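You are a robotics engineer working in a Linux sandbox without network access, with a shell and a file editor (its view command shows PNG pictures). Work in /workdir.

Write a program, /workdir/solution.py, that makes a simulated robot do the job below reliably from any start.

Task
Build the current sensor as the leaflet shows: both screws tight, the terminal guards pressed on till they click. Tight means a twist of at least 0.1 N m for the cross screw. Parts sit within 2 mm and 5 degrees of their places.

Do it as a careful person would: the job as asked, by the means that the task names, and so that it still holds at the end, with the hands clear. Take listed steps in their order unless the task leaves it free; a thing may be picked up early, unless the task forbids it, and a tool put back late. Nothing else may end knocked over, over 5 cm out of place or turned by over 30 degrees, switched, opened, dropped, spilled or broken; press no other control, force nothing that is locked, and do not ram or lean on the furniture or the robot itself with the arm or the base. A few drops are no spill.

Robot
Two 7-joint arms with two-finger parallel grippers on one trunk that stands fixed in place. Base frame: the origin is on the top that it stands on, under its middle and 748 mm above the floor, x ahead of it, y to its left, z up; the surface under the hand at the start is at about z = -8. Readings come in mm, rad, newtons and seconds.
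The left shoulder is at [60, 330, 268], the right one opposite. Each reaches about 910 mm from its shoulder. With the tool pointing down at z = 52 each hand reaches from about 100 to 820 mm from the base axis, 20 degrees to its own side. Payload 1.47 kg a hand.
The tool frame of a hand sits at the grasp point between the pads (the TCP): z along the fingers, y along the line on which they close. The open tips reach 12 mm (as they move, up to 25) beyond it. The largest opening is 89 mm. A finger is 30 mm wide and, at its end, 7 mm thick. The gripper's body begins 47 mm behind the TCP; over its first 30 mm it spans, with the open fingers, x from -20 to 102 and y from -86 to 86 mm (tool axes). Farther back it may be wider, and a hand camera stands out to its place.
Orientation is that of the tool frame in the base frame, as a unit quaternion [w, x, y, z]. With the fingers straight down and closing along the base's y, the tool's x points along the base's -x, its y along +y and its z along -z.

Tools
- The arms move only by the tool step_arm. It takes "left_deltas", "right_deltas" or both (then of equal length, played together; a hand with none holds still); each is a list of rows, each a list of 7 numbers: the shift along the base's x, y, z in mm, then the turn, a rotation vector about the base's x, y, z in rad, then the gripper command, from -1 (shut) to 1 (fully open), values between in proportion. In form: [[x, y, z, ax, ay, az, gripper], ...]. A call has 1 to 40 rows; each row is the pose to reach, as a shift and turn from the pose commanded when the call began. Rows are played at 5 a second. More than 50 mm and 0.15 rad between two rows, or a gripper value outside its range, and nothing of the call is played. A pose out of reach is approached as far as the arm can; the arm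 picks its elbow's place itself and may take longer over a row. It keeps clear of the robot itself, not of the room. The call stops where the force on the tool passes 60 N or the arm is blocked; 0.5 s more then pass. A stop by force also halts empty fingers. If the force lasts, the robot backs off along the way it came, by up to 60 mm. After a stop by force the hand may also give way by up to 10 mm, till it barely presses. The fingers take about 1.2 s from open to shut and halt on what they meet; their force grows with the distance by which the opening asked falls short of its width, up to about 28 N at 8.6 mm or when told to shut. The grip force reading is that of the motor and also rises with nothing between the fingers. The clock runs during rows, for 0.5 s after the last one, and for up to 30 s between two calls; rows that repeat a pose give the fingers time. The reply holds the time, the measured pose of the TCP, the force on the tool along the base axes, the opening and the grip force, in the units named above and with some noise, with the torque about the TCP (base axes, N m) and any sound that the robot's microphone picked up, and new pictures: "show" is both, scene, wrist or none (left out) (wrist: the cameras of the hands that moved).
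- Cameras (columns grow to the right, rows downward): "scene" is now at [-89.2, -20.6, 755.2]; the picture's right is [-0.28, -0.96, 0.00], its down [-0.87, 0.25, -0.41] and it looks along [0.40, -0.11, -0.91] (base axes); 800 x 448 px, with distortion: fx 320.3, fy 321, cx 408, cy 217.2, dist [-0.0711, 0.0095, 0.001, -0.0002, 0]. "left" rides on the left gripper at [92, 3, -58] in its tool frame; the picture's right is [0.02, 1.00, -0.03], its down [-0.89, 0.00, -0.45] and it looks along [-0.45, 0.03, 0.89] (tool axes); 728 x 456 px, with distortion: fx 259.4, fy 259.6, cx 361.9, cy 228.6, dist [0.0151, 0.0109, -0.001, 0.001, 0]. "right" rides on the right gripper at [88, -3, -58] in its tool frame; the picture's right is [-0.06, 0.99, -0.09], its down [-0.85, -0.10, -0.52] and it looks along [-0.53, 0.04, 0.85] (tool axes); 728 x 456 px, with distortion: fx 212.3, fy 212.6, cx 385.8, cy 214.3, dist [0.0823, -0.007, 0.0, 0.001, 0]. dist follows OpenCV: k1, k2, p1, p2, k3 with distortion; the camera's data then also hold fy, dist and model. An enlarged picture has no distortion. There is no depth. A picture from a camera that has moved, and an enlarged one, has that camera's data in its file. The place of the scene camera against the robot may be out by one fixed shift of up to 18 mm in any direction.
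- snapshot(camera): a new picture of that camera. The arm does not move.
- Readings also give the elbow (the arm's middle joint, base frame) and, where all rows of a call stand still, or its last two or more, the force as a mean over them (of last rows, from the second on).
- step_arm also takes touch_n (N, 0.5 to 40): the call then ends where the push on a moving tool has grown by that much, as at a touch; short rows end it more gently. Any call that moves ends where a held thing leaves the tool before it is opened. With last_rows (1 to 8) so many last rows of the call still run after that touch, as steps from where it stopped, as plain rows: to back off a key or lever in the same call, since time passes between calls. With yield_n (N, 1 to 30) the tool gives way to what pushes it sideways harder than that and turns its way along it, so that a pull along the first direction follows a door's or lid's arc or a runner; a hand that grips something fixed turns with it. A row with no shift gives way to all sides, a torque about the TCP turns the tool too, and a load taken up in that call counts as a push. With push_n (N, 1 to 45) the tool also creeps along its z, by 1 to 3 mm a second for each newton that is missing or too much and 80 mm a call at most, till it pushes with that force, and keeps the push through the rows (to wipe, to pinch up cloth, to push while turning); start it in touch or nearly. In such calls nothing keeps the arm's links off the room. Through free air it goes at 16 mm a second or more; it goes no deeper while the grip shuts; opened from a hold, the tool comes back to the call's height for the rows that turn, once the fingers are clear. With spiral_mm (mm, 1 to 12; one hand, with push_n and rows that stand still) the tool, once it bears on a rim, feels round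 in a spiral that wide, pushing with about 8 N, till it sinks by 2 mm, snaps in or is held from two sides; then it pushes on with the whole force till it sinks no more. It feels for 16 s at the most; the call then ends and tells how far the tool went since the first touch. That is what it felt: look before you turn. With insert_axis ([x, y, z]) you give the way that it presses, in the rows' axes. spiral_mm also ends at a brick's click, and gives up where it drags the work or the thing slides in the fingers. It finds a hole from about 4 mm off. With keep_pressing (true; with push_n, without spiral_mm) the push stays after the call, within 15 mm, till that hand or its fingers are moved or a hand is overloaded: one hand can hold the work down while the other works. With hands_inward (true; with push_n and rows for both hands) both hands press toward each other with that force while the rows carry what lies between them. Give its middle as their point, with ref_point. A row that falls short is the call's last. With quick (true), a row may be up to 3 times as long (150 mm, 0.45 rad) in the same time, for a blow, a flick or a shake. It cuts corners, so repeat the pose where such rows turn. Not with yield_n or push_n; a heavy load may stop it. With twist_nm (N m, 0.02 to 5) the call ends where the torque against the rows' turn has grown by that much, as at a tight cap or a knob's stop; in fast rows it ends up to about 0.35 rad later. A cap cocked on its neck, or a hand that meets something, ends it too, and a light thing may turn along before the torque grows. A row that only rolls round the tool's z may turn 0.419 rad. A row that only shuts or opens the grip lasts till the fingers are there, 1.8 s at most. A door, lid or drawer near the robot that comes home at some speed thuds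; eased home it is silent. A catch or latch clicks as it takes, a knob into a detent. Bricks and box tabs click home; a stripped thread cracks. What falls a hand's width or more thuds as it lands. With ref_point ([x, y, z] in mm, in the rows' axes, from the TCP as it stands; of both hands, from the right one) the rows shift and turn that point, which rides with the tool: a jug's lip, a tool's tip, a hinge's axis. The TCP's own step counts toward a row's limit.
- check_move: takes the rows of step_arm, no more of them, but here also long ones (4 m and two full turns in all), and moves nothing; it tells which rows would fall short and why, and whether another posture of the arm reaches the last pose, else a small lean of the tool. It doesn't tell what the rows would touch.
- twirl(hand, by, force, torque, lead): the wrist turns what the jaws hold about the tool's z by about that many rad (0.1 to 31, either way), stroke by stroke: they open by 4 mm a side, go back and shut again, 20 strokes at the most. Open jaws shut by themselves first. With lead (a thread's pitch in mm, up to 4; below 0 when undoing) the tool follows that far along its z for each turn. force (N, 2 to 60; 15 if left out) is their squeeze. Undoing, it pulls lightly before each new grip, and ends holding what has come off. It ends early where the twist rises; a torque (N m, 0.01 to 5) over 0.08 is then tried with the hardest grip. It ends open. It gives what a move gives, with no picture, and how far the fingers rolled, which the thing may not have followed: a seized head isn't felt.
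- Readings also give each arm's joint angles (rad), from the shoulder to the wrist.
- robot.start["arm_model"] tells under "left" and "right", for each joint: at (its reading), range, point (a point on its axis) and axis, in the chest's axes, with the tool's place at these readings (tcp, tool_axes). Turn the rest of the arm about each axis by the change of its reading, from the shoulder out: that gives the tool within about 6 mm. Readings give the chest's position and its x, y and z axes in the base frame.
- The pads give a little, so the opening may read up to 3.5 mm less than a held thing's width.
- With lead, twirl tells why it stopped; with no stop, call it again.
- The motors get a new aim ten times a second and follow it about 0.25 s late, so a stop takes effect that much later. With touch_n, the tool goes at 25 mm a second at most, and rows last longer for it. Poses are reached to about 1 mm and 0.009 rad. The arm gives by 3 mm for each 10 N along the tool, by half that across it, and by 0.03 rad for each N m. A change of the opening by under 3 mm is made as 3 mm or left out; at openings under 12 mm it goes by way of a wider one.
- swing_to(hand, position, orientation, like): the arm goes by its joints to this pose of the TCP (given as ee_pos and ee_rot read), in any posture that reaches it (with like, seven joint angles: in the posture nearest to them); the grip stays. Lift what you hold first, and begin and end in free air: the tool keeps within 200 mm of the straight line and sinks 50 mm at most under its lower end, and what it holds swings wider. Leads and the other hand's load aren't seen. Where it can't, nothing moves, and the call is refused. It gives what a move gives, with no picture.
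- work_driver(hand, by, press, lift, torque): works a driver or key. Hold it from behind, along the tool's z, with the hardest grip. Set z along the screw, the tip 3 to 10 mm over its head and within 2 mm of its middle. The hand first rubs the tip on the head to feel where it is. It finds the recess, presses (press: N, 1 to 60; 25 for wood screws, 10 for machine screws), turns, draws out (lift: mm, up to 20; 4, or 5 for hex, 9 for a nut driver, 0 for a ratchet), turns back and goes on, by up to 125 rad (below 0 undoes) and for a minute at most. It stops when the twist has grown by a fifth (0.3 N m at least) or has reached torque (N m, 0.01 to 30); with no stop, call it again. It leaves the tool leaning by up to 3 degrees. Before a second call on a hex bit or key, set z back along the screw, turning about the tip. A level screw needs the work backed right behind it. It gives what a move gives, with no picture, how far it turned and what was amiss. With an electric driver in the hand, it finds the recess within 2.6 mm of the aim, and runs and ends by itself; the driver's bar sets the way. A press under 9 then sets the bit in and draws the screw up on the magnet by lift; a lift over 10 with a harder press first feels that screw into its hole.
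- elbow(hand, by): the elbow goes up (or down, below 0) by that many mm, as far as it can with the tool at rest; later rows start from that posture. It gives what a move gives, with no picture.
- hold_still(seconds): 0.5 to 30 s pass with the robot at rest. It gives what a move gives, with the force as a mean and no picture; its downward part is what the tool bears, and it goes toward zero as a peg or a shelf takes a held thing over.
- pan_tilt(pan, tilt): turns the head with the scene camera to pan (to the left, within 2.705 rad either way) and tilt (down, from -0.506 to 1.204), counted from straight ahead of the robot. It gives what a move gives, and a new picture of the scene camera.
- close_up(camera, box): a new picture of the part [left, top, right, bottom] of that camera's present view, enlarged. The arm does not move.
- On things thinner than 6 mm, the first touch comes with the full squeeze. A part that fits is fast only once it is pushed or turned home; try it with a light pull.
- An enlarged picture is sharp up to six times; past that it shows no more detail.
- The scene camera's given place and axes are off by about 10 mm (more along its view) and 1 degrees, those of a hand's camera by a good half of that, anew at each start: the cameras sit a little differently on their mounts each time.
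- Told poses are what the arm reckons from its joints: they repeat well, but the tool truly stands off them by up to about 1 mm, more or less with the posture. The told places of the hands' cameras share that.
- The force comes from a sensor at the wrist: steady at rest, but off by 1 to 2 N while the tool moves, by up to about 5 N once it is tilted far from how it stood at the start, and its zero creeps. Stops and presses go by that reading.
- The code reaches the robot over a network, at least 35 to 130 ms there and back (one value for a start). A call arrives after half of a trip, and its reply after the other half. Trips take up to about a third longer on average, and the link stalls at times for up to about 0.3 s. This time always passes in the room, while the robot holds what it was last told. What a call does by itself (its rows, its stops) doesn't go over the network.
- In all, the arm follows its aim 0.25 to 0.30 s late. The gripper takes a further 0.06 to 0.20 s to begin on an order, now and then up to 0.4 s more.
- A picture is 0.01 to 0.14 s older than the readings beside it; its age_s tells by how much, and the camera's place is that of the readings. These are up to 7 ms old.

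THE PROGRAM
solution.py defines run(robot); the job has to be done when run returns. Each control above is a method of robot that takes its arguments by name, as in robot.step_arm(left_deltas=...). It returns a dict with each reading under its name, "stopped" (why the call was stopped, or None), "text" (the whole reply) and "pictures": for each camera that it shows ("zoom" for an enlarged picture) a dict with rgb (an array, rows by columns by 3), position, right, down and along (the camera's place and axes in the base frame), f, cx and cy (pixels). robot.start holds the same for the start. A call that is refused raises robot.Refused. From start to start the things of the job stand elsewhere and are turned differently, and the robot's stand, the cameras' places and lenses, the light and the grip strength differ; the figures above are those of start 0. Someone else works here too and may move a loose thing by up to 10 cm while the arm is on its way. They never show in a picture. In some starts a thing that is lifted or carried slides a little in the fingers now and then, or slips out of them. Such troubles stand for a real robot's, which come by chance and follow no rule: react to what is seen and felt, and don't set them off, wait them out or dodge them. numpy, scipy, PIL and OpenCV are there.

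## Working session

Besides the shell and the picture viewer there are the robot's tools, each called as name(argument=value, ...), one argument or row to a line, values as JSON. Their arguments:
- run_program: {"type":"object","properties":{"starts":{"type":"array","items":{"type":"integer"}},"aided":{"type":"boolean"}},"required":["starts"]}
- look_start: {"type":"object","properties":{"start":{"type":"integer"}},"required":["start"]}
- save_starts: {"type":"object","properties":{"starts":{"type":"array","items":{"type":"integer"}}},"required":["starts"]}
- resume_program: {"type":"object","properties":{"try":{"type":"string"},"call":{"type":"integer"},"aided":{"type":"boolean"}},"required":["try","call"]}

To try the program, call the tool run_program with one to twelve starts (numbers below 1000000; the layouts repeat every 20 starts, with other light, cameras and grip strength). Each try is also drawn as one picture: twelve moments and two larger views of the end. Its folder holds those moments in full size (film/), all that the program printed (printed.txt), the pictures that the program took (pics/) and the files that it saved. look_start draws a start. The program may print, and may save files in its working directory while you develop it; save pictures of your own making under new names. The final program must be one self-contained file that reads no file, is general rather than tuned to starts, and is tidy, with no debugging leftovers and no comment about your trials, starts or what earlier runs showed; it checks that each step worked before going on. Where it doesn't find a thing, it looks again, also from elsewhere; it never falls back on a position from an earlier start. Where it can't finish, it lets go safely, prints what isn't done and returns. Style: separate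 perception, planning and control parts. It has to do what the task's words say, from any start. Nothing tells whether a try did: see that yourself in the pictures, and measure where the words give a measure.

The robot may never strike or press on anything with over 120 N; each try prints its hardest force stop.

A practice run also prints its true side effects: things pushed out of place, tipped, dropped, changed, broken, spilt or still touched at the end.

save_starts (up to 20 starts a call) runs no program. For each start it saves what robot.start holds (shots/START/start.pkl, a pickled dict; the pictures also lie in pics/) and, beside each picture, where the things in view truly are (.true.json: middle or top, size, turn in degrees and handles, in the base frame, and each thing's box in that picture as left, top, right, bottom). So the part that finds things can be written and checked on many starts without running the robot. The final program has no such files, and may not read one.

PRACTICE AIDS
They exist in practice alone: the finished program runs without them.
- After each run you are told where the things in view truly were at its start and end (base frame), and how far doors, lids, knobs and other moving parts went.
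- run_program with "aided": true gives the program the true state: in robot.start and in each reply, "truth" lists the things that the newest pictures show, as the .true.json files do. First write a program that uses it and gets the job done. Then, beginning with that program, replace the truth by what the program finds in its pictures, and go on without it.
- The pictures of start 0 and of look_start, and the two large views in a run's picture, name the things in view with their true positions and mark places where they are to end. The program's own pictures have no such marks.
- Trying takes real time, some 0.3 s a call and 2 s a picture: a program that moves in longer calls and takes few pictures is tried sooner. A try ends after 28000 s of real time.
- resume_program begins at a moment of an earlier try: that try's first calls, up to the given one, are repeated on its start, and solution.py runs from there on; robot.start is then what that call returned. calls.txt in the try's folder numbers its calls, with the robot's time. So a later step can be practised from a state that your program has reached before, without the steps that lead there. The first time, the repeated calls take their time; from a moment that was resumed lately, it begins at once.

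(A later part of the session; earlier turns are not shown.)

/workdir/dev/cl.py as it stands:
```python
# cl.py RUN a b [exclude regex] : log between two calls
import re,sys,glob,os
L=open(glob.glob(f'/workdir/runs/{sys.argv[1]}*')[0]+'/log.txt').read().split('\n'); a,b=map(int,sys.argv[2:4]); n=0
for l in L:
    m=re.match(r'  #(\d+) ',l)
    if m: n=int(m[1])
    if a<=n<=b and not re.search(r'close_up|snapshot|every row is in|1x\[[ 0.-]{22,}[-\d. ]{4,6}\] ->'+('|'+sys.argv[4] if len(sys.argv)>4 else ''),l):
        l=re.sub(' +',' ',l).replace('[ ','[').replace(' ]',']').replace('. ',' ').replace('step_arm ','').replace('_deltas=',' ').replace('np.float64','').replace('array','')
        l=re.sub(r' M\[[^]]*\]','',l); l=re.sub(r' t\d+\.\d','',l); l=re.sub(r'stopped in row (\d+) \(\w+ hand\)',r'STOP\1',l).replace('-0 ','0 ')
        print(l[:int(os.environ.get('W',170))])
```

```bash
cd /workdir; W=200 python3 dev/cl.py 042_start137 590 720 | head -150
```

```text
 #590 right 2x[0 0 0 0 0 0 1.] -> [309.8, -409.9, 320.2] F[0.4, 0.8, 0.2] g88.8 
 #592 right 6x[-89 -63 -58 0 -0.19 0 1.] -> [221.5, -472.5, 262.0] F[0.8, 0.8, 0.1] g88.8 
 #593 right 1x[0 0 0 0 0 0 1.] -> [221.5, -472.5, 261.9] F[0.6, 0.6, 0.2] g88.8 
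search [150 -480 -2.14] [(([143., -487., 9.]), 0.9)]
plans [('right', 6.0, [143.0, -487.0, 9.0])] cpu 196
 #601 right 2x[0 0 0 0 0 0 0.46] -> [221.5, -472.5, 261.9] F[0.6, 0.8, 0.1] g64.8 
 #602 swing_to hand=right position=[477.95 -394.75 244.16] like=[0.52 -0.72 -0.89 2.8 -0.5 0.18 0.17] -> [477.9, -394.0, 244.1] F[0.6, 0.7, -0.9] g64.8 [0.51 -0.72 -0.88 2.8 -0.5 0.18 0.17] 
 #603 swing_to hand=right position=[336.88 -725.85 633.75] like=[0.88 -1.58 -0.97 2.41 -0.18 -0.69 -1.06] -> [337.3, -726.3, 634.2] F[1.4, 0.8, -0.8] g64.8 [0.54 -0.61 -1.43 2.24 -0.7 -1.17 0.29] 
 #604 swing_to hand=right position=[142.48 -487.08 160.66] like=[0.59 -1.2 -0.93 2.77 2.29 -1.43 -1.54] -> [142.4, -486.7, 160.7] F[0.4, 0.7, 0.1] g64.8 [0.6 -1.2 -0.93 2.77 2.29 -1.43 -1.54] 
 #609 right 1x[-43 -12 5 0 0 0 0.46] -> [99.2, -498.8, 165.4] F[0.2, 0.7, 0.0] g64.8 
 #612 right 2x[86 23 0 0 0 0 0.46] -> [185.3, -475.8, 165.8] F[0.4, 0.7, -0.1] g64.8 
anyhow (0.82, (2.59), ([142.79, -487.86, -1.07]), 0) (0.82, (2.54), ([142.79, -487.86, -1.07]), 0)
look hood 0.82 [142.79 -487.86 -1.07] [0.29 -0.8 1.08] 0 views 3
plan right 6.0 hold [0 0 32.81] [0 0 -1.] open 10 to [362.86 -226.64 24.85] [0 0 1.] 9
 #615 swing_to hand=right position=[142.79 -487.86 116.75] like=[0.6 -1.18 -1.07 2.85 2.16 -1.33 -1.5] -> [142.4, -487.8, 116.9] F[0.6, 0.6, 0.0] g64.8 [0.59 -1.16 -1.06 2.85 2.17 -1.32 -1.51] 
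 #617 right 2x[0 0 -50 0 0 0 0.46] -> [142.7, -487.9, 66.7] F[0.6, 0.8, -0.2] g64.8 
check 0.96 [-0.26 -0.24 0.]
 #620 right 1x[0 0 -19 0 0 0 0.46] touch_n=5.0 -> [142.9, -487.5, 47.9] F[0.6, 0.5, 0.0] g64.8 
 #621 right 1x[0 -1 -10 0 0 0 0.46] touch_n=5.0 -> [142.9, -489.2, 37.9] F[0.6, 0.8, 0.0] g64.8 
 #622 right 1x[0 1 -4 0 0 0 0.46] touch_n=5.0 -> [142.8, -488.1, 33.8] F[0.5, 0.7, 0.0] g64.8 
 #623 right 1x[0 0 -2 0 0 0 0.46] touch_n=5.0 -> [142.9, -488.0, 31.7] F[0.5, 0.7, 0.2] g64.8 
at grasp [-0.37 -0.09 0.05]
 #624 right 2x[0 0 0 0 0 0 -1.] -> [142.7, -487.9, 31.8] F[0.4, 1.0, 0.1] g54.8 
 #625 right 3x[0 0 30 0 0 0 -1.] -> [142.5, -487.6, 61.5] F[0.5, 0.6, -1.4] g54.8 
 #627 right 21x[220 261 43 0 0 -0.3 -1.] -> [362.6, -227.2, 104.2] F[0.4, 0.3, -1.3] g54.8 
 #629 right 6x[-65 3 0 0 0 0 -1.] -> [297.5, -224.2, 104.6] F[0.3, 0.5, -1.1] g54.8 
held 0.93 [-0.27 -0.39 -0.05] [1 -4 2.] at [-0.09 -0.39 32.82]
base 0.78 [0.74 -0.81 -0.19] 4
 #633 right 4x[65 -3 -10 0 0 0 -1.] -> [362.9, -226.9, 94.1] F[0.5, 0.6, -1.2] g54.8 
 #634 right 1x[0 -1 -14 0 0 0 -1.] touch_n=5.0 -> [362.7, -227.9, 80.3] F[0.2, 0.6, -1.1] g54.8 
 #635 right 1x[1 0 -2 0 0 0 -1.] touch_n=5.0 -> [363.9, -227.7, 80.0] F[0.4, 0.8, 2.5] g54.8 
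 #636 right 1x[-1 0 -5 0 0 0 -1.] touch_n=5.0 -> [363.7, -227.8, 80.0] F[0.7, 0.8, 1.1] g54.8 STOP1: TOUCH
crept [-0.45 0.38 -22.53]
 #637 right 1x[0 0 4 0 0 0 -1.] -> [363.9, -227.8, 83.7] F[0.7, 0.5, -1.2] g54.8 
 #639 right 6x[-66 2 20 0 0 0 -1.] -> [297.5, -226.2, 103.9] F[0.6, 0.5, -1.2] g54.8 
slid? 0.25453692427450314 0.9180765855874354
held 0.92 [-0.16 0 5.35] [1 -2 1.] at [-0.25 -0.39 38.17]
base 0.7 [-1.08 -0.21 0.21] -3
 #643 right 4x[64 -2 -4 0 0 0 -1.] -> [362.3, -228.0, 99.5] F[0.3, 0.9, -1.1] g54.8 
 #644 right 1x[0 0 -14 0 0 0 -1.] touch_n=5.0 -> [361.9, -227.6, 96.1] F[0.3, 0.6, -0.3] g54.8 STOP1: TOUCH
crept [0.3 -0.08 -33.06]
 #645 right 1x[0 0 4 0 0 0 -1.] -> [361.7, -227.8, 99.9] F[0.2, 0.6, -1.2] g54.8 
 #647 right 6x[-64 2 10 0 0 0 -1.] -> [297.7, -226.2, 109.8] F[0.4, 0.5, -1.4] g54.8 
held 0.92 [0.01 0.33 -0.38] [0 0 0.] at [-0.25 -0.06 37.79]
base 0.71 [-0.38 0.04 0.16] 0
 #651 right 4x[64 -2 -10 0 0 0 -1.] -> [362.2, -227.9, 99.5] F[0.3, 0.7, -1.2] g54.8 
 #652 right 1x[0 -1 -14 0 0 0 -1.] touch_n=5.0 -> [362.0, -227.9, 95.8] F[0.4, 0.9, 0.5] g54.8 STOP1: TOUCH
crept [0.13 0.24 -32.99]
 #653 right 1x[0 0 4 0 0 0 -1.] -> [361.9, -228.3, 99.9] F[0.5, 0.7, -1.2] g54.8 
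 #655 right 6x[-65 3 10 0 0 0 -1.] -> [296.7, -225.6, 109.4] F[0.5, 0.6, -1.0] g54.8 
held 0.92 [0.07 -0.17 0.03] [0 0 0.] at [-0.17 -0.23 37.82]
base 0.71 [0.19 0.13 -0.03] -1
 #659 right 4x[65 -2 -10 0 0 0 -1.] -> [362.3, -227.2, 99.5] F[0.2, 0.9, -1.0] g54.8 
 #660 right 1x[0 1 -14 0 0 0 -1.] touch_n=5.0 -> [362.0, -226.6, 95.9] F[0.4, 0.6, 0.0] g54.8 STOP1: TOUCH
crept [0.16 -0.85 -33.08]
 #661 right 1x[0 0 4 0 0 0 -1.] -> [361.8, -226.9, 99.8] F[0.4, 0.4, -1.2] g54.8 
 #663 right 6x[-65 2 10 0 0 0 -1.] -> [296.5, -225.1, 110.0] F[0.5, 0.8, -1.2] g54.8 
held 0.94 [-0.1 0.01 0.2] [0 0 0.] at [-0.27 -0.22 38.02]
base 0.7 [-0.06 -0.05 -0.01] 0
 #667 right 4x[65 -2 -10 0 0 0 -1.] -> [362.0, -226.9, 99.9] F[0.4, 0.7, -1.1] g54.8 
 #668 right 1x[1 -1 -14 0 0 0 -1.] touch_n=5.0 -> [362.2, -227.3, 95.9] F[0.2, 0.5, 0.9] g54.8 STOP1: TOUCH
crept [-0.1 -0.31 -32.89]
 #669 right 1x[0 0 4 0 0 0 -1.] -> [362.2, -227.2, 99.8] F[0.5, 0.5, -1.1] g54.8 
 #671 right 6x[-65 2 10 0 0 0 -1.] -> [297.1, -225.6, 109.4] F[0.6, 0.5, -1.1] g54.8 
held 0.92 [-0.02 -0.2 -0.37] [0 0 -0.] at [-0.29 -0.42 37.65]
base 0.7 [0.01 -0.07 0.06] 0
 #675 right 4x[65 -2 -10 0 0 0 -1.] -> [362.4, -226.9, 99.2] F[0.6, 0.9, -1.1] g54.8 
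 #676 right 1x[-1 -1 -14 0 0 0 -1.] touch_n=5.0 -> [362.5, -227.3, 96.1] F[0.5, 0.7, -1.1] g54.8 STOP1: TOUCH
crept [-0.6 -0.38 -33.4]
 #677 right 1x[0 0 4 0 0 0 -1.] -> [362.2, -227.0, 99.8] F[0.8, 0.6, -1.4] g54.8 
 #679 right 6x[-65 2 10 0 0 0 -1.] -> [296.9, -225.5, 109.4] F[0.7, 0.6, -1.2] g54.8 
held 0.93 [0.08 0.28 0.14] [0 0 0.] at [-0.21 -0.13 37.79]
base 0.71 [-0.04 0.07 0.07] -1
 #683 right 4x[65 -2 -10 0 0 0 -1.] -> [362.1, -227.8, 99.5] F[0.7, 0.6, -1.4] g54.8 
 #684 right 1x[1 -1 -14 0 0 0 -1.] touch_n=5.0 -> [361.7, -227.8, 95.8] F[0.4, 0.8, 0.5] g54.8 STOP1: TOUCH
crept [0.43 0.25 -32.9]
 #685 right 1x[0 0 4 0 0 0 -1.] -> [361.9, -227.7, 99.7] F[0.7, 0.7, -1.4] g54.8 
 #687 right 6x[-65 3 10 0 0 0 -1.] -> [297.6, -225.2, 109.6] F[0.6, 0.7, -1.2] g54.8 
held 0.93 [-0.06 0.15 -0.07] [-1 0 -0.] at [-0.27 0.02 37.72]
base 0.71 [0.07 0.05 -0.1] 0
 #691 right 4x[65 -2 -10 0 0 0 -1.] -> [362.4, -226.4, 99.8] F[0.7, 1.0, -1.1] g54.8 
 #692 right 1x[-1 0 -14 0 0 0 -1.] touch_n=5.0 -> [362.2, -226.7, 96.0] F[0.4, 0.9, -0.4] g54.8 STOP1: TOUCH
crept [0.13 -0.87 -33.26]
 #693 right 1x[0 0 4 0 0 0 -1.] -> [362.6, -226.9, 99.5] F[0.5, 0.7, -1.3] g54.8 
 #695 right 6x[-65 2 10 0 0 0 -1.] -> [296.7, -225.0, 109.8] F[0.6, 0.5, -1.2] g54.8 
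held 0.92 [0.04 -0.31 0.06] [-1 1 -0.] at [-0.24 -0.3 37.78]
base 0.71 [0.15 -0.12 -0.09] 0
 #699 right 4x[65 -3 -10 0 0 0 -1.] -> [362.3, -228.2, 99.6] F[0.5, 0.7, -1.4] g54.8 
 #700 right 1x[1 2 -14 0 0 0 -1.] touch_n=5.0 -> [362.1, -226.9, 95.9] F[0.3, 1.0, 0.5] g54.8 STOP1: TOUCH
crept [0.04 -0.79 -33.19]
 #701 right 1x[0 0 4 0 0 0 -1.] -> [361.7, -227.1, 99.8] F[0.6, 0.7, -1.5] g54.8 
 #703 right 6x[-65 2 10 0 0 0 -1.] -> [296.8, -225.7, 109.4] F[0.6, 1.1, -1.5] g54.8 
held 0.92 [0.42 0.04 -0.18] [-1 0 0.] at [0.18 -0.26 37.6]
base 0.69 [-0.09 -0.1 0.12] 2
 #707 right 4x[65 -2 -10 0 0 0 -1.] -> [362.4, -227.8, 99.4] F[0.6, 0.8, -1.4] g54.8 
 #708 right 1x[-1 -1 -14 0 0 0 -1.] touch_n=5.0 -> [361.9, -227.5, 95.7] F[0.4, 0.8, 1.0] g54.8 STOP1: TOUCH
crept [0.16 0.11 -33.06]
 #709 right 1x[0 0 4 0 0 0 -1.] -> [361.7, -227.9, 99.7] F[0.6, 0.6, -1.2] g54.8 
TROUBLE Trouble('the hood does not go in') ['fit_part', 'put_in', 'insert'] call 709
 #710 right 6x[0 0 75 0 0 0 -1.] -> [361.6, -227.4, 175.0] F[0.6, 0.7, -1.7] g54.8 
 #711 swing_to hand=right position=[577.39 -216.54 481.53] like=[1.21 -0.42 -0.6 2.05 1.82 -0.45 0.97] -> [577.5, -215.9, 481.5] F[1.0, 0.5, -2.8] g54.8 [1.17 -0.41 -0.57 2.05 1.85 -0.43 0.96] 
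 #712 swing_to hand=right position=[266.96 208.18 533.31] like=[1.34 -0.24 -0.18 1.92 0.69 0.53 -0.08] REFUSED it found no way there; nothing moved
 #714 right 24x[-311 424 52 -1.51 -1.76 1.58 -1.] -> [266.2, 207.8, 533.4] F[-0.8, -0.2, -1.7] g54.8 
swing by rows [1.34 -0.24 -0.18 1.92 0.69 0.53 -0.08] [1.43 -0.25 -0.26 1.93 0.65 0.51 -0.07]
 #715 swing_to hand=right position=[259.99 20 110.67] like=[1.78 -0.05 -0.73 2.45 -0.05 0.72 2.69] -> [259.7, 19.4, 110.2] F[0.6, 1.0, -1.3] g54.8 [1.75 -0.04 -0.7 2.45 -0.05 0.73 2.69] 
 #717 right 4x[0 1 -50 0 0 0 -1.] -> [260.0, 21.1, 60.0] F[0.7, 0.7, -1.1] g54.8 
 #718 right 1x[0 -1 -15 0 0 0 -1.] touch_n=3.0 -> [260.0, 20.1, 45.5] F[0.6, 1.1, -1.3] g54.8 
 #719 right 1x[0 0 -11 0 0 0 -1.] touch_n=3.0 -> [260.3, 20.2, 36.4] F[0.3, 0.2, 1.6] g54.8 STOP1: TOUCH
laid down hood [260 20 30.67] [-0.3 -0.2 -5.73]
 #720 right 2x[0 0 0 0 0 0 0.46] -> [260.3, 20.3, 36.4] F[0.6, 1.0, -0.3] g65.2 
```

```bash
cd /workdir; cat src/65_fit.py
```

```text
# ----------------------------------------------------------------------------------------------
# The job: fitting the parts
# ----------------------------------------------------------------------------------------------

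NUDGES = [radius * rot(angle * EZ) @ EX for radius, angles in ((0, (0, 0)), (0.8, (0, 4, 2, 6)), (1.5, (1, 5, 3, 7)))
          for angle in np.multiply(angles, np.pi / 4)]


def is_seated(thing, T, world):
    """Whether a part at pose T is as good as on its seat."""
    seat = apply(world.base.pose @ thing.seat, thing.shape.box)
    gaps = cdist(apply(T, thing.shape.box), seat).min(1)
    upright = quarter_turns(thing, T[2, :3]) == 0
    return upright and norm(apply(T, thing.shape.box).mean(0) - seat.mean(0)) < 2.0 and gaps.max() < 3.5


def let_go(arm):
    """Opens the fingers and tells whether the part is gone; a guard that doesn't slide down is taken again."""
    thing = arm.load
    arm.release(3.2 if thing.kind is GUARD else 5)
    if thing.kind is GUARD:
        arm.grip(0)
        arm.load = thing if arm.gap > 5 else None
    return arm.load is None


def insert(arm, seat, stage, world):
    """Lowers the held part onto its seat and lets go; if it is stopped short, lifts it, looks and tries anew."""
    thing, entry = arm.load, stage.entry * world.scale

    def target(nudge=(0, 0, 0)):
        return world.base.pose @ shifted(seat, nudge) @ inverse(arm.load_pose)

    def height():
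        return arm.pose[2, 3] - target()[2, 3]

    def look():
        if measure_load(arm) < 0.3 or norm(rotvec(arm.load_pose @ arm.hold.tool)) > 0.3:
            raise Trouble(f"the {thing.kind.name} has shifted in the fingers")
        measure_base(arm, world)

    top = max(apply(t.pose, t.shape.box)[:, 2].max() for t in [world.base, *world.fitted()])
    clear = top + 6 - apply(world.base.pose @ seat, thing.shape.box)[:, 2].min()
    arm.travel(shifted(target(), (clear + 10) * EZ), [target()])
    if thing.kind is not HOOD:
        look()
        creep(arm, target(), (clear, entry + 6))
    for nudge in NUDGES:
        if thing.kind is HOOD:
            arm.travel(shifted(target(-65 * EY), (clear + 10) * EZ))
            look()
            arm.move(shifted(target(), clear * EZ), 20)
        else:
            look()
        creep(arm, target(nudge), (entry + 3, entry + 1, entry - 2, -1.5), touch=stage.touch)
        log('crept', difference(arm.pose, target())[0])  # DEV
        if 1.5 <= height() < entry / 2:
            arm.move(shifted(target(nudge), -5 * EZ), 1.0, touch_n=2 * stage.touch)
            log('pushed', difference(arm.pose, target())[0])  # DEV
        if height() < 1.5:
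            measure_load(arm)
            if abs(height()) < 3 and tilt(thing.pose @ inverse(seat)) * thing.radius < 2.5 and let_go(arm):
                return
        arm.shift(max(entry + 5 - height(), 4) * EZ, 10)
    arm.planner.setbacks.append((3, target()))
    world.surveyed = False
    raise Trouble(f"the {thing.kind.name} does not go in")


def put_in(plan, stage, world):
    """Puts the held part on its seat and draws the hand back."""
    arm, thing, seat = plan.arm, plan.thing, inverse(world.base.pose) @ plan.place
    insert(arm, seat, stage, world)
    thing.seat = seat
    arm.shift(60 * EZ, 12)


def unseat(thing):
    thing.seat, thing.secured = None, False
    return Trouble(f"the {thing.kind.name} does not sit in its place")


def confirm(rig, thing, world):
    """Makes sure that a part has stayed on its seat."""
    arm = hover(rig, thing)
    arm.rest(1)
    measure_base(arm, world)
    picture = arm.camera.close_up(apply(thing.pose, thing.shape.box), 8)
    fit = fit_pose([picture], *thing.screen, (0.5, 0.5, 0.5, 0.02, 0.02, 0.02), 1.5, screens_round(world, thing))
    keep([picture], 'seated', prior=thing.pose, fit=fit.pose, kind=thing.kind.name)  # DEV
    log('seated', round(fit.support, 2), *difference(thing.pose, fit.pose))  # DEV
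    if fit.support < 0.55 or not is_seated(thing, fit.pose, world):
        if look_closely(arm, thing, world) < 0.4 or not is_seated(thing, thing.pose, world):
            raise unseat(thing)


def come_over(rig, world, tools, opening):
    """Brings the handier arm over one of these tool poses, given in the base's frame; gives the arm and that pose."""
    arm, tool = easiest(rig.planners, [world.base.pose @ T for T in tools])
    within_base = inverse(world.base.pose) @ tool
    arm.other.park()
    arm.grip(opening)
    arm.travel(shifted(tool, 40 * EZ), [tool])
    arm.rest(1)
    measure_base(arm, world)
    return arm, world.base.pose @ within_base


def run_down(rig, screw, world):
    """Turns a screw that stands in its hole down with the fingers."""
    seat = pose((*screw.seat[:2, 3], HOOD_TOP * world.scale))
    arm, tool = come_over(rig, world, [seat @ Hold(tool_down(2.8 * EZ, k * np.pi / 4), 20).tool for k in range(8)], 20)
    left, stopped = 36.0, "the fingers met something" if creep(arm, tool, (14, 6, 0), touch=3.0) else None
    while left > 3.5 and not stopped:
        reply = rig.call("twirl", hand=arm.side, by=min(left, 31), force=15, lead=0.25)
        left, stopped = left - max(reply["fingers rolled"], 5), reply["stopped"]
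    arm.rest()
    arm.shift(40 * EZ, 12)
    arm.rest(1)
    measure_base(arm, world)
    pictures = pictures_around(arm, screw, 10)
    fit, height = find_standing_screw(pictures, screw, world)
    keep(pictures, 'seated', fit=fit.pose, kind='screw')  # DEV
    log('seated', round(fit.support, 2), round(height, 1), fit.pose[:3, 3] - screw_hole(screw, world))  # DEV
    if fit.support < 0.4 or norm((fit.pose[:3, 3] - screw_hole(screw, world))[:2]) > 3:
        raise unseat(screw)
    screw.seat = shifted(seat, height * EZ)


def press_home(rig, guard, world):
    """Presses a guard that sits on its studs with the shut fingers, harder and harder, till it clicks."""
    y, top = guard.seat[1, 3], (BAR_TOP + GUARD_HEIGHT) * world.scale
    guard.seat = pose((0, y, BAR_TOP * world.scale), guard.seat[:3, :3])
    for x in (0, -30, 30):
        tools = [Hold(tool_down((x, y + 1.5 * np.sign(y), top), yaw), 0).tool for yaw in (0, np.pi)]
        arm, tool = come_over(rig, world, tools, 0)
        met = creep(arm, tool, (14, 6, -3), touch=3.0)
        height = arm.pose[2, 3] - tool[2, 3]
        log('guard height', met, height)  # DEV
        for force in (14, 24, 34, 45) if met and height < 5 else ():
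            if not clicked(rig):
                arm.play([arm.pose] * 12, push_n=force)
        log('guard pressed', rig.heard, arm.pose[2, 3] - tool[2, 3], arm.read('ft_force'))  # DEV
        arm.shift(50 * EZ, 12)
        if clicked(rig):
            return
        if not met or height >= 5:
            break
    raise unseat(guard)


def clicked(rig):
    return "snap" in rig.heard or "click" in rig.heard


def fit_part(rig, world, stage, number):
    """Brings a part to the stage's seat of this number, unless one sits there, and secures it."""
    seat = stage.seat(number, world.scale)
    if not world.fitted_at(stage.kind, seat):
        log('=====', stage.kind.name, 'call', SPY[0].n, 'real', round(time.time() - SPY[0].t0)); save_state(rig, world, SPY[0].n)  # DEV
        plan = fetch(rig, world, stage.kind, functools.partial(plan_fitting, seat=seat))
        rig.heard = ""
        put_in(plan, stage, world)
    thing = world.fitted_at(stage.kind, seat)
    if not thing.secured:
        {SCREW: run_down, GUARD: press_home}.get(stage.kind, confirm)(rig, thing, world)
        thing.secured = True


def centre_sensor(rig, world):
    """Slides the sensor by its hood back to where the base stood, if the work has moved it in the fixture."""
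    width = np.ptp(world.shape(HOOD).bounds[:, 1])
    holds = [Hold(tool_down((0, 0, HOOD_TOP * world.scale - 7), yaw), width) for yaw in (0, np.pi)]
    for _ in range(3):
        arm, tool = come_over(rig, world, [hold.tool for hold in holds], width + 10)
        shift, spin = difference(world.base.pose, world.base_home)
        log('off centre', shift, spin)  # DEV
        if norm(shift[:2]) < 1.0 and norm(spin) < 0.02:
            return
        if not creep(arm, tool, (14, 4, 0)):
            arm.grip(0)
            arm.move(shifted(world.base_home, -shift[2] * EZ) @ inverse(world.base.pose) @ tool, touch_n=20)
            arm.grip(width + 10)
        arm.shift(40 * EZ, 12)
```

```bash
cd /workdir; W=200 python3 dev/cl.py 042_start137 490 585 | head -120
```

```text
 #490 right 2x[0 0 0 0 0 0 -0.41] -> [310.7, -410.1, 320.0] F[0.6, 0.3, 0.4] g26.0 
 #492 right 14x[-38 279 -226 0 0 1.57 -0.41] -> [272.9, -131.8, 94.0] F[0.5, 0.2, 0.5] g26.0 
 #496 right 1x[45 0 5 0 0 0 -0.41] -> [317.9, -131.8, 99.0] F[0.3, 0.6, 0.5] g26.0 
 #499 right 2x[-89 0 0 0 0 0 -0.41] -> [228.6, -131.5, 99.3] F[0.6, 0.3, 0.3] g26.0 
anyhow (0.81, (2.64), ([272.56, -131.74, -1.51]), 0) (0.81, (2.59), ([272.55, -131.75, -1.51]), 0)
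look sensing block 0.81 [272.56 -131.74 -1.51] [0.2 -0.74 0.64] 0 views 3
plan right 3.2 hold [0 0 27.98] [0 0 -1.] open 5 to [360.6 -270.88 22.07] [0 0 1.] 7
 #503 right 4x[44 0 -38 0 0 0.01 -0.41] -> [272.5, -131.2, 61.2] F[0.7, 0.4, 0.3] g26.0 
check 0.89 [0.09 -0.11 0.]
 #506 right 1x[0 -1 -19 0 0 0 -0.41] touch_n=5.0 -> [273.0, -132.2, 41.9] F[0.5, 0.5, 0.4] g26.0 
 #507 right 1x[0 0 -9 0 0 0 -0.41] touch_n=5.0 -> [272.8, -132.5, 32.8] F[0.5, 0.5, 0.5] g26.0 
 #508 right 1x[0 1 -4 0 0 0 -0.41] touch_n=5.0 -> [272.6, -131.1, 29.5] F[0.4, 0.6, 0.2] g26.0 
 #509 right 1x[0 -1 -3 0 0 0 -0.41] touch_n=5.0 -> [272.9, -132.1, 26.1] F[0.6, 0.6, 0.5] g26.0 
at grasp [-0.26 0.25 0.37]
 #510 right 2x[0 0 0 0 0 0 -1.] -> [272.8, -132.0, 26.2] F[0.5, 0.6, 0.3] g21.2 
 #511 right 4x[0 0 30 0 0 0 -1.] -> [272.7, -132.6, 56.5] F[0.8, 0.0, 0.6] g21.2 
 #513 right 13x[88 -138 29 0 0 -0.04 -1.] -> [360.7, -270.3, 84.8] F[0.6, 0.3, 0.4] g21.2 
held 0.82 [-0.17 0.06 -0.17] [0 2 -3.] at [0.02 0.06 27.54]
base 0.72 [0.39 0.15 0.38] -3
 #517 right 1x[0 -1 -9 0 0 -0.01 -1.] touch_n=5.0 -> [360.7, -271.3, 76.4] F[0.7, 0.6, 0.7] g21.2 
 #518 right 1x[0 1 -7 0 0 0 -1.] touch_n=5.0 -> [360.6, -270.5, 69.2] F[0.9, 0.8, 0.4] g21.2 
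held 0.81 [0.04 0.11 0.03] [-1 1 -2.] at [0.05 0.17 27.57]
base 0.71 [0.17 0.13 0.4] 0
 #522 right 1x[0 0 -3 0 0 0 -1.] touch_n=5.0 -> [360.9, -270.2, 65.8] F[0.4, 0.6, 0.5] g21.2 
 #523 right 1x[0 0 -1 0 0 0 -1.] touch_n=5.0 -> [360.9, -270.3, 64.8] F[0.5, 0.5, 0.6] g21.2 
 #524 right 1x[0 0 -3 0 0 0 -1.] touch_n=5.0 -> [360.9, -270.6, 62.3] F[0.4, 0.2, 0.4] g21.2 
 #525 right 1x[0 0 -13 0 0 0 -1.] touch_n=5.0 -> [361.5, -270.3, 50.7] F[0.3, 0.5, 1.1] g21.2 STOP1: TOUCH
crept [-0.61 -0.21 -0.28]
held 0.73 [0 0.02 -0.14] [-3 0 -1.] at [0.05 0.19 27.43]
 #528 right 2x[0 0 0 0 0 0 -0.41] -> [360.5, -270.8, 50.5] F[0.4, 0.7, 0.6] g26.4 
 #529 right 6x[0 0 60 0 0 0 -0.41] -> [360.9, -270.1, 110.8] F[0.4, 0.6, 0.4] g26.4 
base 0.73 [-0.01 0.04 -0.2] 0
seated 0.92 [-0.5 0.32 0.45] [0.01 -0.01 -0.01]
===== board call 532 real 1521
plans [('right', 2.7, [273.0, -557.0, 17.0])] cpu 178
 #533 right 2x[0 0 0 0 0 0 -0.45] -> [360.9, -270.2, 110.5] F[0.6, 0.5, 0.5] g26.4 
 #535 right 34x[-80 -285 47 -0.02 0 -4.35 -0.45] -> [280.9, -555.4, 157.6] F[0.4, 0.7, 0.4] g26.4 
neighbour board rack 0.89 [0.08 1.11 0.1]
 #539 right 1x[-14 43 5 0 0 0 -0.45] -> [266.2, -512.6, 162.4] F[0.2, 0.5, 0.4] g26.4 
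 #542 right 2x[28 -85 0 0 0 0 -0.45] -> [293.8, -596.4, 162.9] F[0.6, 0.3, 0.4] g26.4 
anyhow (0.67, (2.44), ([277.99, -564.59, -1.49]), 0) (0.67, (2.39), ([277.98, -564.59, -1.48]), 0)
look board 0.67 [277.99 -564.59 -1.49] [4.75 -7.22 -9.39] 0 views 3
plan right 2.6 hold [0 -7.82 30.97] [0 0 -1.] open 10 to [362.59 -226.54 37.26] [0 0 1.] 14
 #546 right 5x[-9 36 -98 0 0 -0.01 -0.45] -> [285.2, -561.4, 64.5] F[0.4, 0.3, 0.5] g26.4 
check 0.73 [-0.23 -0.02 0.]
 #549 right 1x[0 -1 -19 0 0 0 -0.45] touch_n=5.0 -> [285.5, -562.6, 45.1] F[0.6, 0.6, 0.5] g26.4 
 #550 right 1x[0 0 -10 -0.01 -0.01 0 -0.45] touch_n=5.0 -> [285.0, -562.7, 35.5] F[0.5, 0.5, 0.5] g26.4 
 #551 right 1x[0 1 -4 0 0 0 -0.45] touch_n=5.0 -> [285.6, -561.8, 31.7] F[0.4, 0.5, 0.5] g26.4 
 #552 right 1x[0 0 -2 0 0 0 -0.45] touch_n=5.0 -> [285.4, -561.5, 29.7] F[0.3, 0.6, 0.5] g26.4 
at grasp [-0.22 -0.67 -0.21]
 #553 right 2x[0 0 0 0 0 0 -1.] -> [285.5, -561.5, 29.8] F[0.3, 0.7, 0.4] g15.6 
 #554 right 4x[0 0 30 0 0 0 -1.] -> [285.4, -560.7, 60.0] F[0.5, 0.6, 0.0] g15.6 
 #556 right 23x[69 334 29 0 0 2.79 -1.] -> [354.5, -227.3, 88.4] F[0.4, 0.5, 0.2] g15.6 
held 0.8 [0.5 -0.2 -0.11] [-3 9 -3.] at [8.87 -0.2 31.17]
base 0.66 [-0.08 -0.37 -0.1] -1
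 #560 right 1x[0 1 -9 0 0 0 -1.] touch_n=5.0 -> [354.7, -226.2, 80.0] F[0.4, 0.4, 0.0] g15.6 
 #561 right 1x[-1 -1 1 0 0.01 -0.01 -1.] touch_n=5.0 -> [353.6, -226.9, 81.0] F[0.6, 0.4, 0.1] g15.6 
held 0.84 [-0.29 0.12 0.15] [-1 -4 -2.] at [8.58 -0.07 31.32]
base 0.65 [0.21 0 0.16] 0
 #565 right 1x[1 0 -3 0 -0.01 0 -1.] touch_n=5.0 -> [354.9, -227.5, 78.0] F[0.6, 0.6, 0.3] g15.6 
 #566 right 1x[-1 1 -2 0 0 0 -1.] touch_n=5.0 -> [353.3, -226.1, 75.7] F[0.1, 0.5, 0.2] g15.6 
 #567 right 1x[1 -1 -3 0 0 0 -1.] touch_n=5.0 -> [354.4, -227.2, 72.3] F[0.5, 0.7, 0.0] g15.6 
 #568 right 1x[0 0 -5 0 0 0 -1.] touch_n=5.0 -> [354.9, -227.1, 68.8] F[0.4, 0.6, 0.8] g15.6 STOP1: TOUCH
crept [-0.54 0.36 -0.1]
held 0.83 [0.29 -0.22 -0.3] [0 4 1.] at [8.87 -0.3 31.02]
 #571 right 2x[0 0 0 0 0 0 -0.56] -> [354.0, -227.1, 68.7] F[0.5, 0.6, 0.3] g19.2 
 #572 right 5x[0 0 60 0 0 0 -0.56] -> [354.3, -227.5, 129.4] F[0.3, 0.8, 0.2] g19.2 
base 0.72 [0.14 0.26 -0.23] 1
seated 0.78 [0.54 -0.13 0.53] [0 0 0.]
===== hood call 575 real 1626
 #576 right 1x[0 0 25 0 0 0 -0.56] -> [354.5, -227.2, 154.1] F[0.6, 0.6, 0.3] g19.2 
 #577 swing_to hand=right position=[310 -410 320.] like=[0.92 -1.13 -0.65 2.35 -0.6 1.79 0.46] -> [309.9, -410.0, 320.4] F[0.4, 0.9, 0.6] g19.2 [0.84 -1.09 -0.63 2.35 -0.56 1.75 0.4] 
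 #578 left 2x[0 0 0 0 0 0 1.] -> [309.9, 410.2, 319.4] F[0.1, -0.1, 0.2] g88.8 
 #580 left 6x[-94 70 -77 0 -0.22 0 1.] -> [215.6, 480.4, 242.4] F[-0.5, 0.4, 0.4] g88.8 
 #581 left 1x[0 0 0 0 0 0 1.] -> [215.9, 480.4, 242.7] F[-0.5, 0.4, 0.5] g88.8 
```

```bash
cd /workdir; cat src/68_job.py src/66_drive.py
```

```text
# ----------------------------------------------------------------------------------------------
# The job as a whole
# ----------------------------------------------------------------------------------------------

def prepare(rig, world):
    """Finds the fixture and calibrates the cameras on it."""
    rig.turn_head(0.0, 1.15)
    world.fixture.pose = world.base.pose = pose((350, 0, world.table + PLATE_THICKNESS), rot(-QUARTER * EZ))
    for arm in sorted(rig.arms, key=lambda a: -abs(a.pose[1, 3])):
        arm.park()
    T = find_fixture(rig.scene.whole(), world, (100, -550), (700, 550), np.radians(np.arange(-180, 0, 4)), 3)
    if T is None:
        raise Trouble("the fixture is not to be seen")
    world.fixture.pose = world.base.pose = T
    for arm in rig.arms:
        calibrate_hand(arm, world)
        arm.park()
    calibrate_scene(rig.scene, world)
    world.base_home = world.base.pose


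def free_hands(rig, world):
    """Lays down whatever the hands hold."""
    for arm in filter(holds_from_behind, rig.arms):
        hand_over(arm)
    for arm in rig.arms:
        if arm.load:
            lay_down(arm, world, world.homes[DRIVER] if arm.load.kind is DRIVER else None)


def persist(step, rig, world, tries=20):
    """Does a step with free hands, and does it anew after trouble or after a picture that made no sense."""
    for _ in range(tries):
        try:
            free_hands(rig, world)
            step(rig, world)
            return
        except (Trouble, ValueError, cv2.error) as trouble:
            log('TROUBLE', repr(trouble), [f.name for f in traceback.extract_tb(trouble.__traceback__)][1:], 'call', SPY[0].n)  # DEV
            reason = str(trouble)
            if isinstance(trouble, Lost) and all(arm.load is not trouble.thing for arm in rig.arms):
                world.forget(trouble.thing)
    raise Trouble(reason)


def clear_hands(rig, _):
    for arm in rig.arms:
        arm.park()


def steps():
    """The steps of the job in their order, each with its name."""
    yield "finding the base", prepare
    for stage in STAGES:
        for number in range(stage.kind.count):
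            yield f"{stage.kind.name} {number + 1}", functools.partial(fit_part, stage=stage, number=number)
        if stage.kind is SCREW:
            yield "tightening the screws", tighten_screws
            yield "putting the screwdriver back", return_driver
    yield "centring the sensor in the fixture", centre_sensor


def build(rig, world, to_do):
    try:
        while to_do:
            persist(to_do[0][1], rig, world)
            del to_do[0]
        print("The current sensor is built.")
    except Trouble as trouble:
        print(f"Gave up because {trouble}. Not done: {', '.join(name for name, _ in to_do)}.")


def finish(rig, world):
    """Leaves the hands empty and clear; a load for which there is no better place is set straight down."""
    try:
        persist(clear_hands, rig, world)
    except Trouble as trouble:
        print(f"The hands could not be parked: {trouble}.")
        for arm in rig.arms:
            with contextlib.suppress(Trouble):
                if arm.load:
                    set_down(arm, shifted(arm.pose, (world.table - arm.pose[2, 3]) * EZ))


def run(robot):
    world = World()
    rig = Rig(robot, world)
    build(rig, world, list(steps()))
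    finish(rig, world)
# ----------------------------------------------------------------------------------------------
# The job: tightening the screws with the screwdriver
# ----------------------------------------------------------------------------------------------

TWIST, STROKE = 0.22, 2.6


def holds_from_behind(arm):
    return arm.load is not None and arm.load.kind is DRIVER and abs(arm.hold.tool[2, 2]) > 0.9


def hand_over(giver):
    """Passes the screwdriver to the other hand: from a hold across it to one from behind, or back."""
    taker, driver, scale = giver.other, giver.load, giver.world.scale
    back = holds_from_behind(giver)
    side = (giver if back else taker).planner.side
    hold = nose_holds(scale)[0] if back else rear_hold(scale, side)
    plan = Plan(taker, driver, hold, hold.width + 18)
    taker.park()
    giver.travel(meeting_pose(side) @ inverse(giver.load_pose))
    taker.grip(plan.opening)
    taker.travel(backed(meeting_pose(side) @ hold.tool, 100))
    for _ in range(3):
        measure_load(giver, [taker.camera])
        shift, spin = difference(driver.pose, meeting_pose(side))
        if norm(shift) < 6 and norm(spin) < 0.06:
            break
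        giver.move(meeting_pose(side) @ inverse(giver.load_pose), touch_n=5)
        driver.pose = giver.pose @ giver.load_pose
    grasp(plan)
    giver.release(18)
    giver.move(backed(giver.pose, 100))
    giver.park()


def watching_pose(helper, point, world):
    """An easy pose from which the helper's camera sees the point from the side, askew to the base; and that side."""
    planner = helper.lone_planner
    yaws = heading(world.base.pose) + np.add.outer(np.arange(4) * QUARTER, (0.55, 1.0)).ravel()
    views = [(helper.view(point, yaw, 1.05, 250), yaw) for yaw in yaws if np.sin(yaw) * planner.side > 0.55]
    return min(views, key=lambda view: planner.effort(view[0], 0) + 99 * (planner.hand_room(view[0])[0] < 15))


def held_tip(arm):
    """The point of the held screwdriver in the tool frame."""
    return apply(arm.load_pose, arm.load.shape.bounds[0, 2] * EZ)


def measure_tip(arm, screw, world):
    """Finds tip and screw with both hands' cameras; gives the way from the tip to the head, and the head's height."""
    arm.rest(1)
    guess, head = apply(arm.pose, held_tip(arm)), apply(screw.pose, HEAD_HEIGHT * EZ)
    pictures = [arm.other.camera.close_up([head, guess + 15 * EZ], 20), arm.camera.close_up([head, guess + 50 * EZ], 16)]
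    tip = find_tip(pictures, guess, arm.pose, world.scale)
    seen, height = find_screw(pictures, screw, world, tip.pose)
    way = apply(seen.pose, HEAD_HEIGHT * world.scale * EZ) - tip.pose[:3, 3]
    keep(pictures, 'tip', fit=seen.pose, kind='screw', more=[('tip', tip.pose)])  # DEV
    log('tip', round(tip.support, 2), (inverse(arm.pose) @ tip.pose)[:3, 3], 'screw', round(seen.support, 2), round(height, 1), 'way', way)  # DEV
    if min(tip.support, seen.support) < 0.35:
        raise Trouble("the tip of the screwdriver is not to be seen at the screw")
    point = apply(inverse(arm.pose), tip.pose[:3, 3])
    arm.load_pose = turn(np.cross(unit(held_tip(arm)), unit(point))) @ arm.load_pose
    arm.load_pose = shifted(arm.load_pose, point - held_tip(arm))
    screw.pose = seen.pose
    return way, height


def stroke(arm, screw, world):
    """Sets the bit into the screw's head and turns it once under pressure; tells whether the screw is tight."""
    for _ in range(4):
        way, _ = measure_tip(arm, screw, world)
        if norm(way[:2]) < 0.9 and way[2] > -7:
            break
        arm.shift(way + 4.5 * EZ, touch_n=3)
    arm.shift(-12 * EZ, touch_n=3)
    angles = [0, 0, 0, 0, *np.linspace(0, STROKE, 30), STROKE - 0.08, STROKE - 0.08]
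    poses = [swung(arm.pose, apply(arm.pose, held_tip(arm)), -angle * EZ) for angle in angles]
    if "torque" not in (arm.play(poses, push_n=10, twist_nm=TWIST) or ""):
        return False
    arm.shift(6 * EZ)
    way, height = measure_tip(arm, screw, world)
    return norm(way[:2]) < 3.5 and height < 2.5


def drive(arm, screw, world):
    """Turns a screw with the screwdriver till it is tight, while the other hand's camera watches."""
    def above(height, angle=0.0):
        place = screw.pose[:3, 3] + (HEAD_HEIGHT + height + norm(held_tip(arm))) * EZ
        return tool_down(place, yaw - angle) @ turn(np.cross(unit(held_tip(arm)), EZ))

    helper = arm.other
    helper.park()
    view, yaw = watching_pose(helper, screw.pose[:3, 3], world)
    yaw -= min((-QUARTER, QUARTER), key=lambda angle: arm.planner.effort(above(0, angle + STROKE / 2), 35))
    arm.travel(above(35), [above(0), above(0, STROKE)])
    arm.rest(1)
    measure_base(arm, world)
    helper.grip(FULL_GAP)
    helper.travel(view)
    for _ in range(24):
        creep(arm, above(0), (20, 14), touch=3.0)
        screw.tight = stroke(arm, screw, world)
        arm.shift(28 * EZ, 12)
        if screw.tight:
            return
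    raise Trouble("a screw does not get tight")


def tighten_screws(rig, world):
    log('===== tighten', 'call', SPY[0].n, 'real', round(time.time() - SPY[0].t0)); save_state(rig, world, SPY[0].n)  # DEV
    slack = [screw for screw in world.fitted(SCREW) if not screw.tight]
    if slack:
        giver = fetch(rig, world, DRIVER, plan_handing).arm
        hand_over(giver)
        for screw in slack:
            drive(giver.other, screw, world)


def return_driver(rig, world):
    """Makes sure that the screwdriver lies where it was taken from."""
    survey(rig, world)
    driver, home = locate(rig, world, DRIVER)[0], Thing(DRIVER, world.shape(DRIVER), world.homes[DRIVER])
    log('driver off by', driver.centre - home.centre, bearing(driver) - bearing(home))  # DEV
    if norm(driver.centre - home.centre) > 25 or abs(wrap(bearing(driver) - bearing(home))) > 0.25:
        lay_down(fetch(rig, world, DRIVER, plan_returning).arm, world, home.pose)
```

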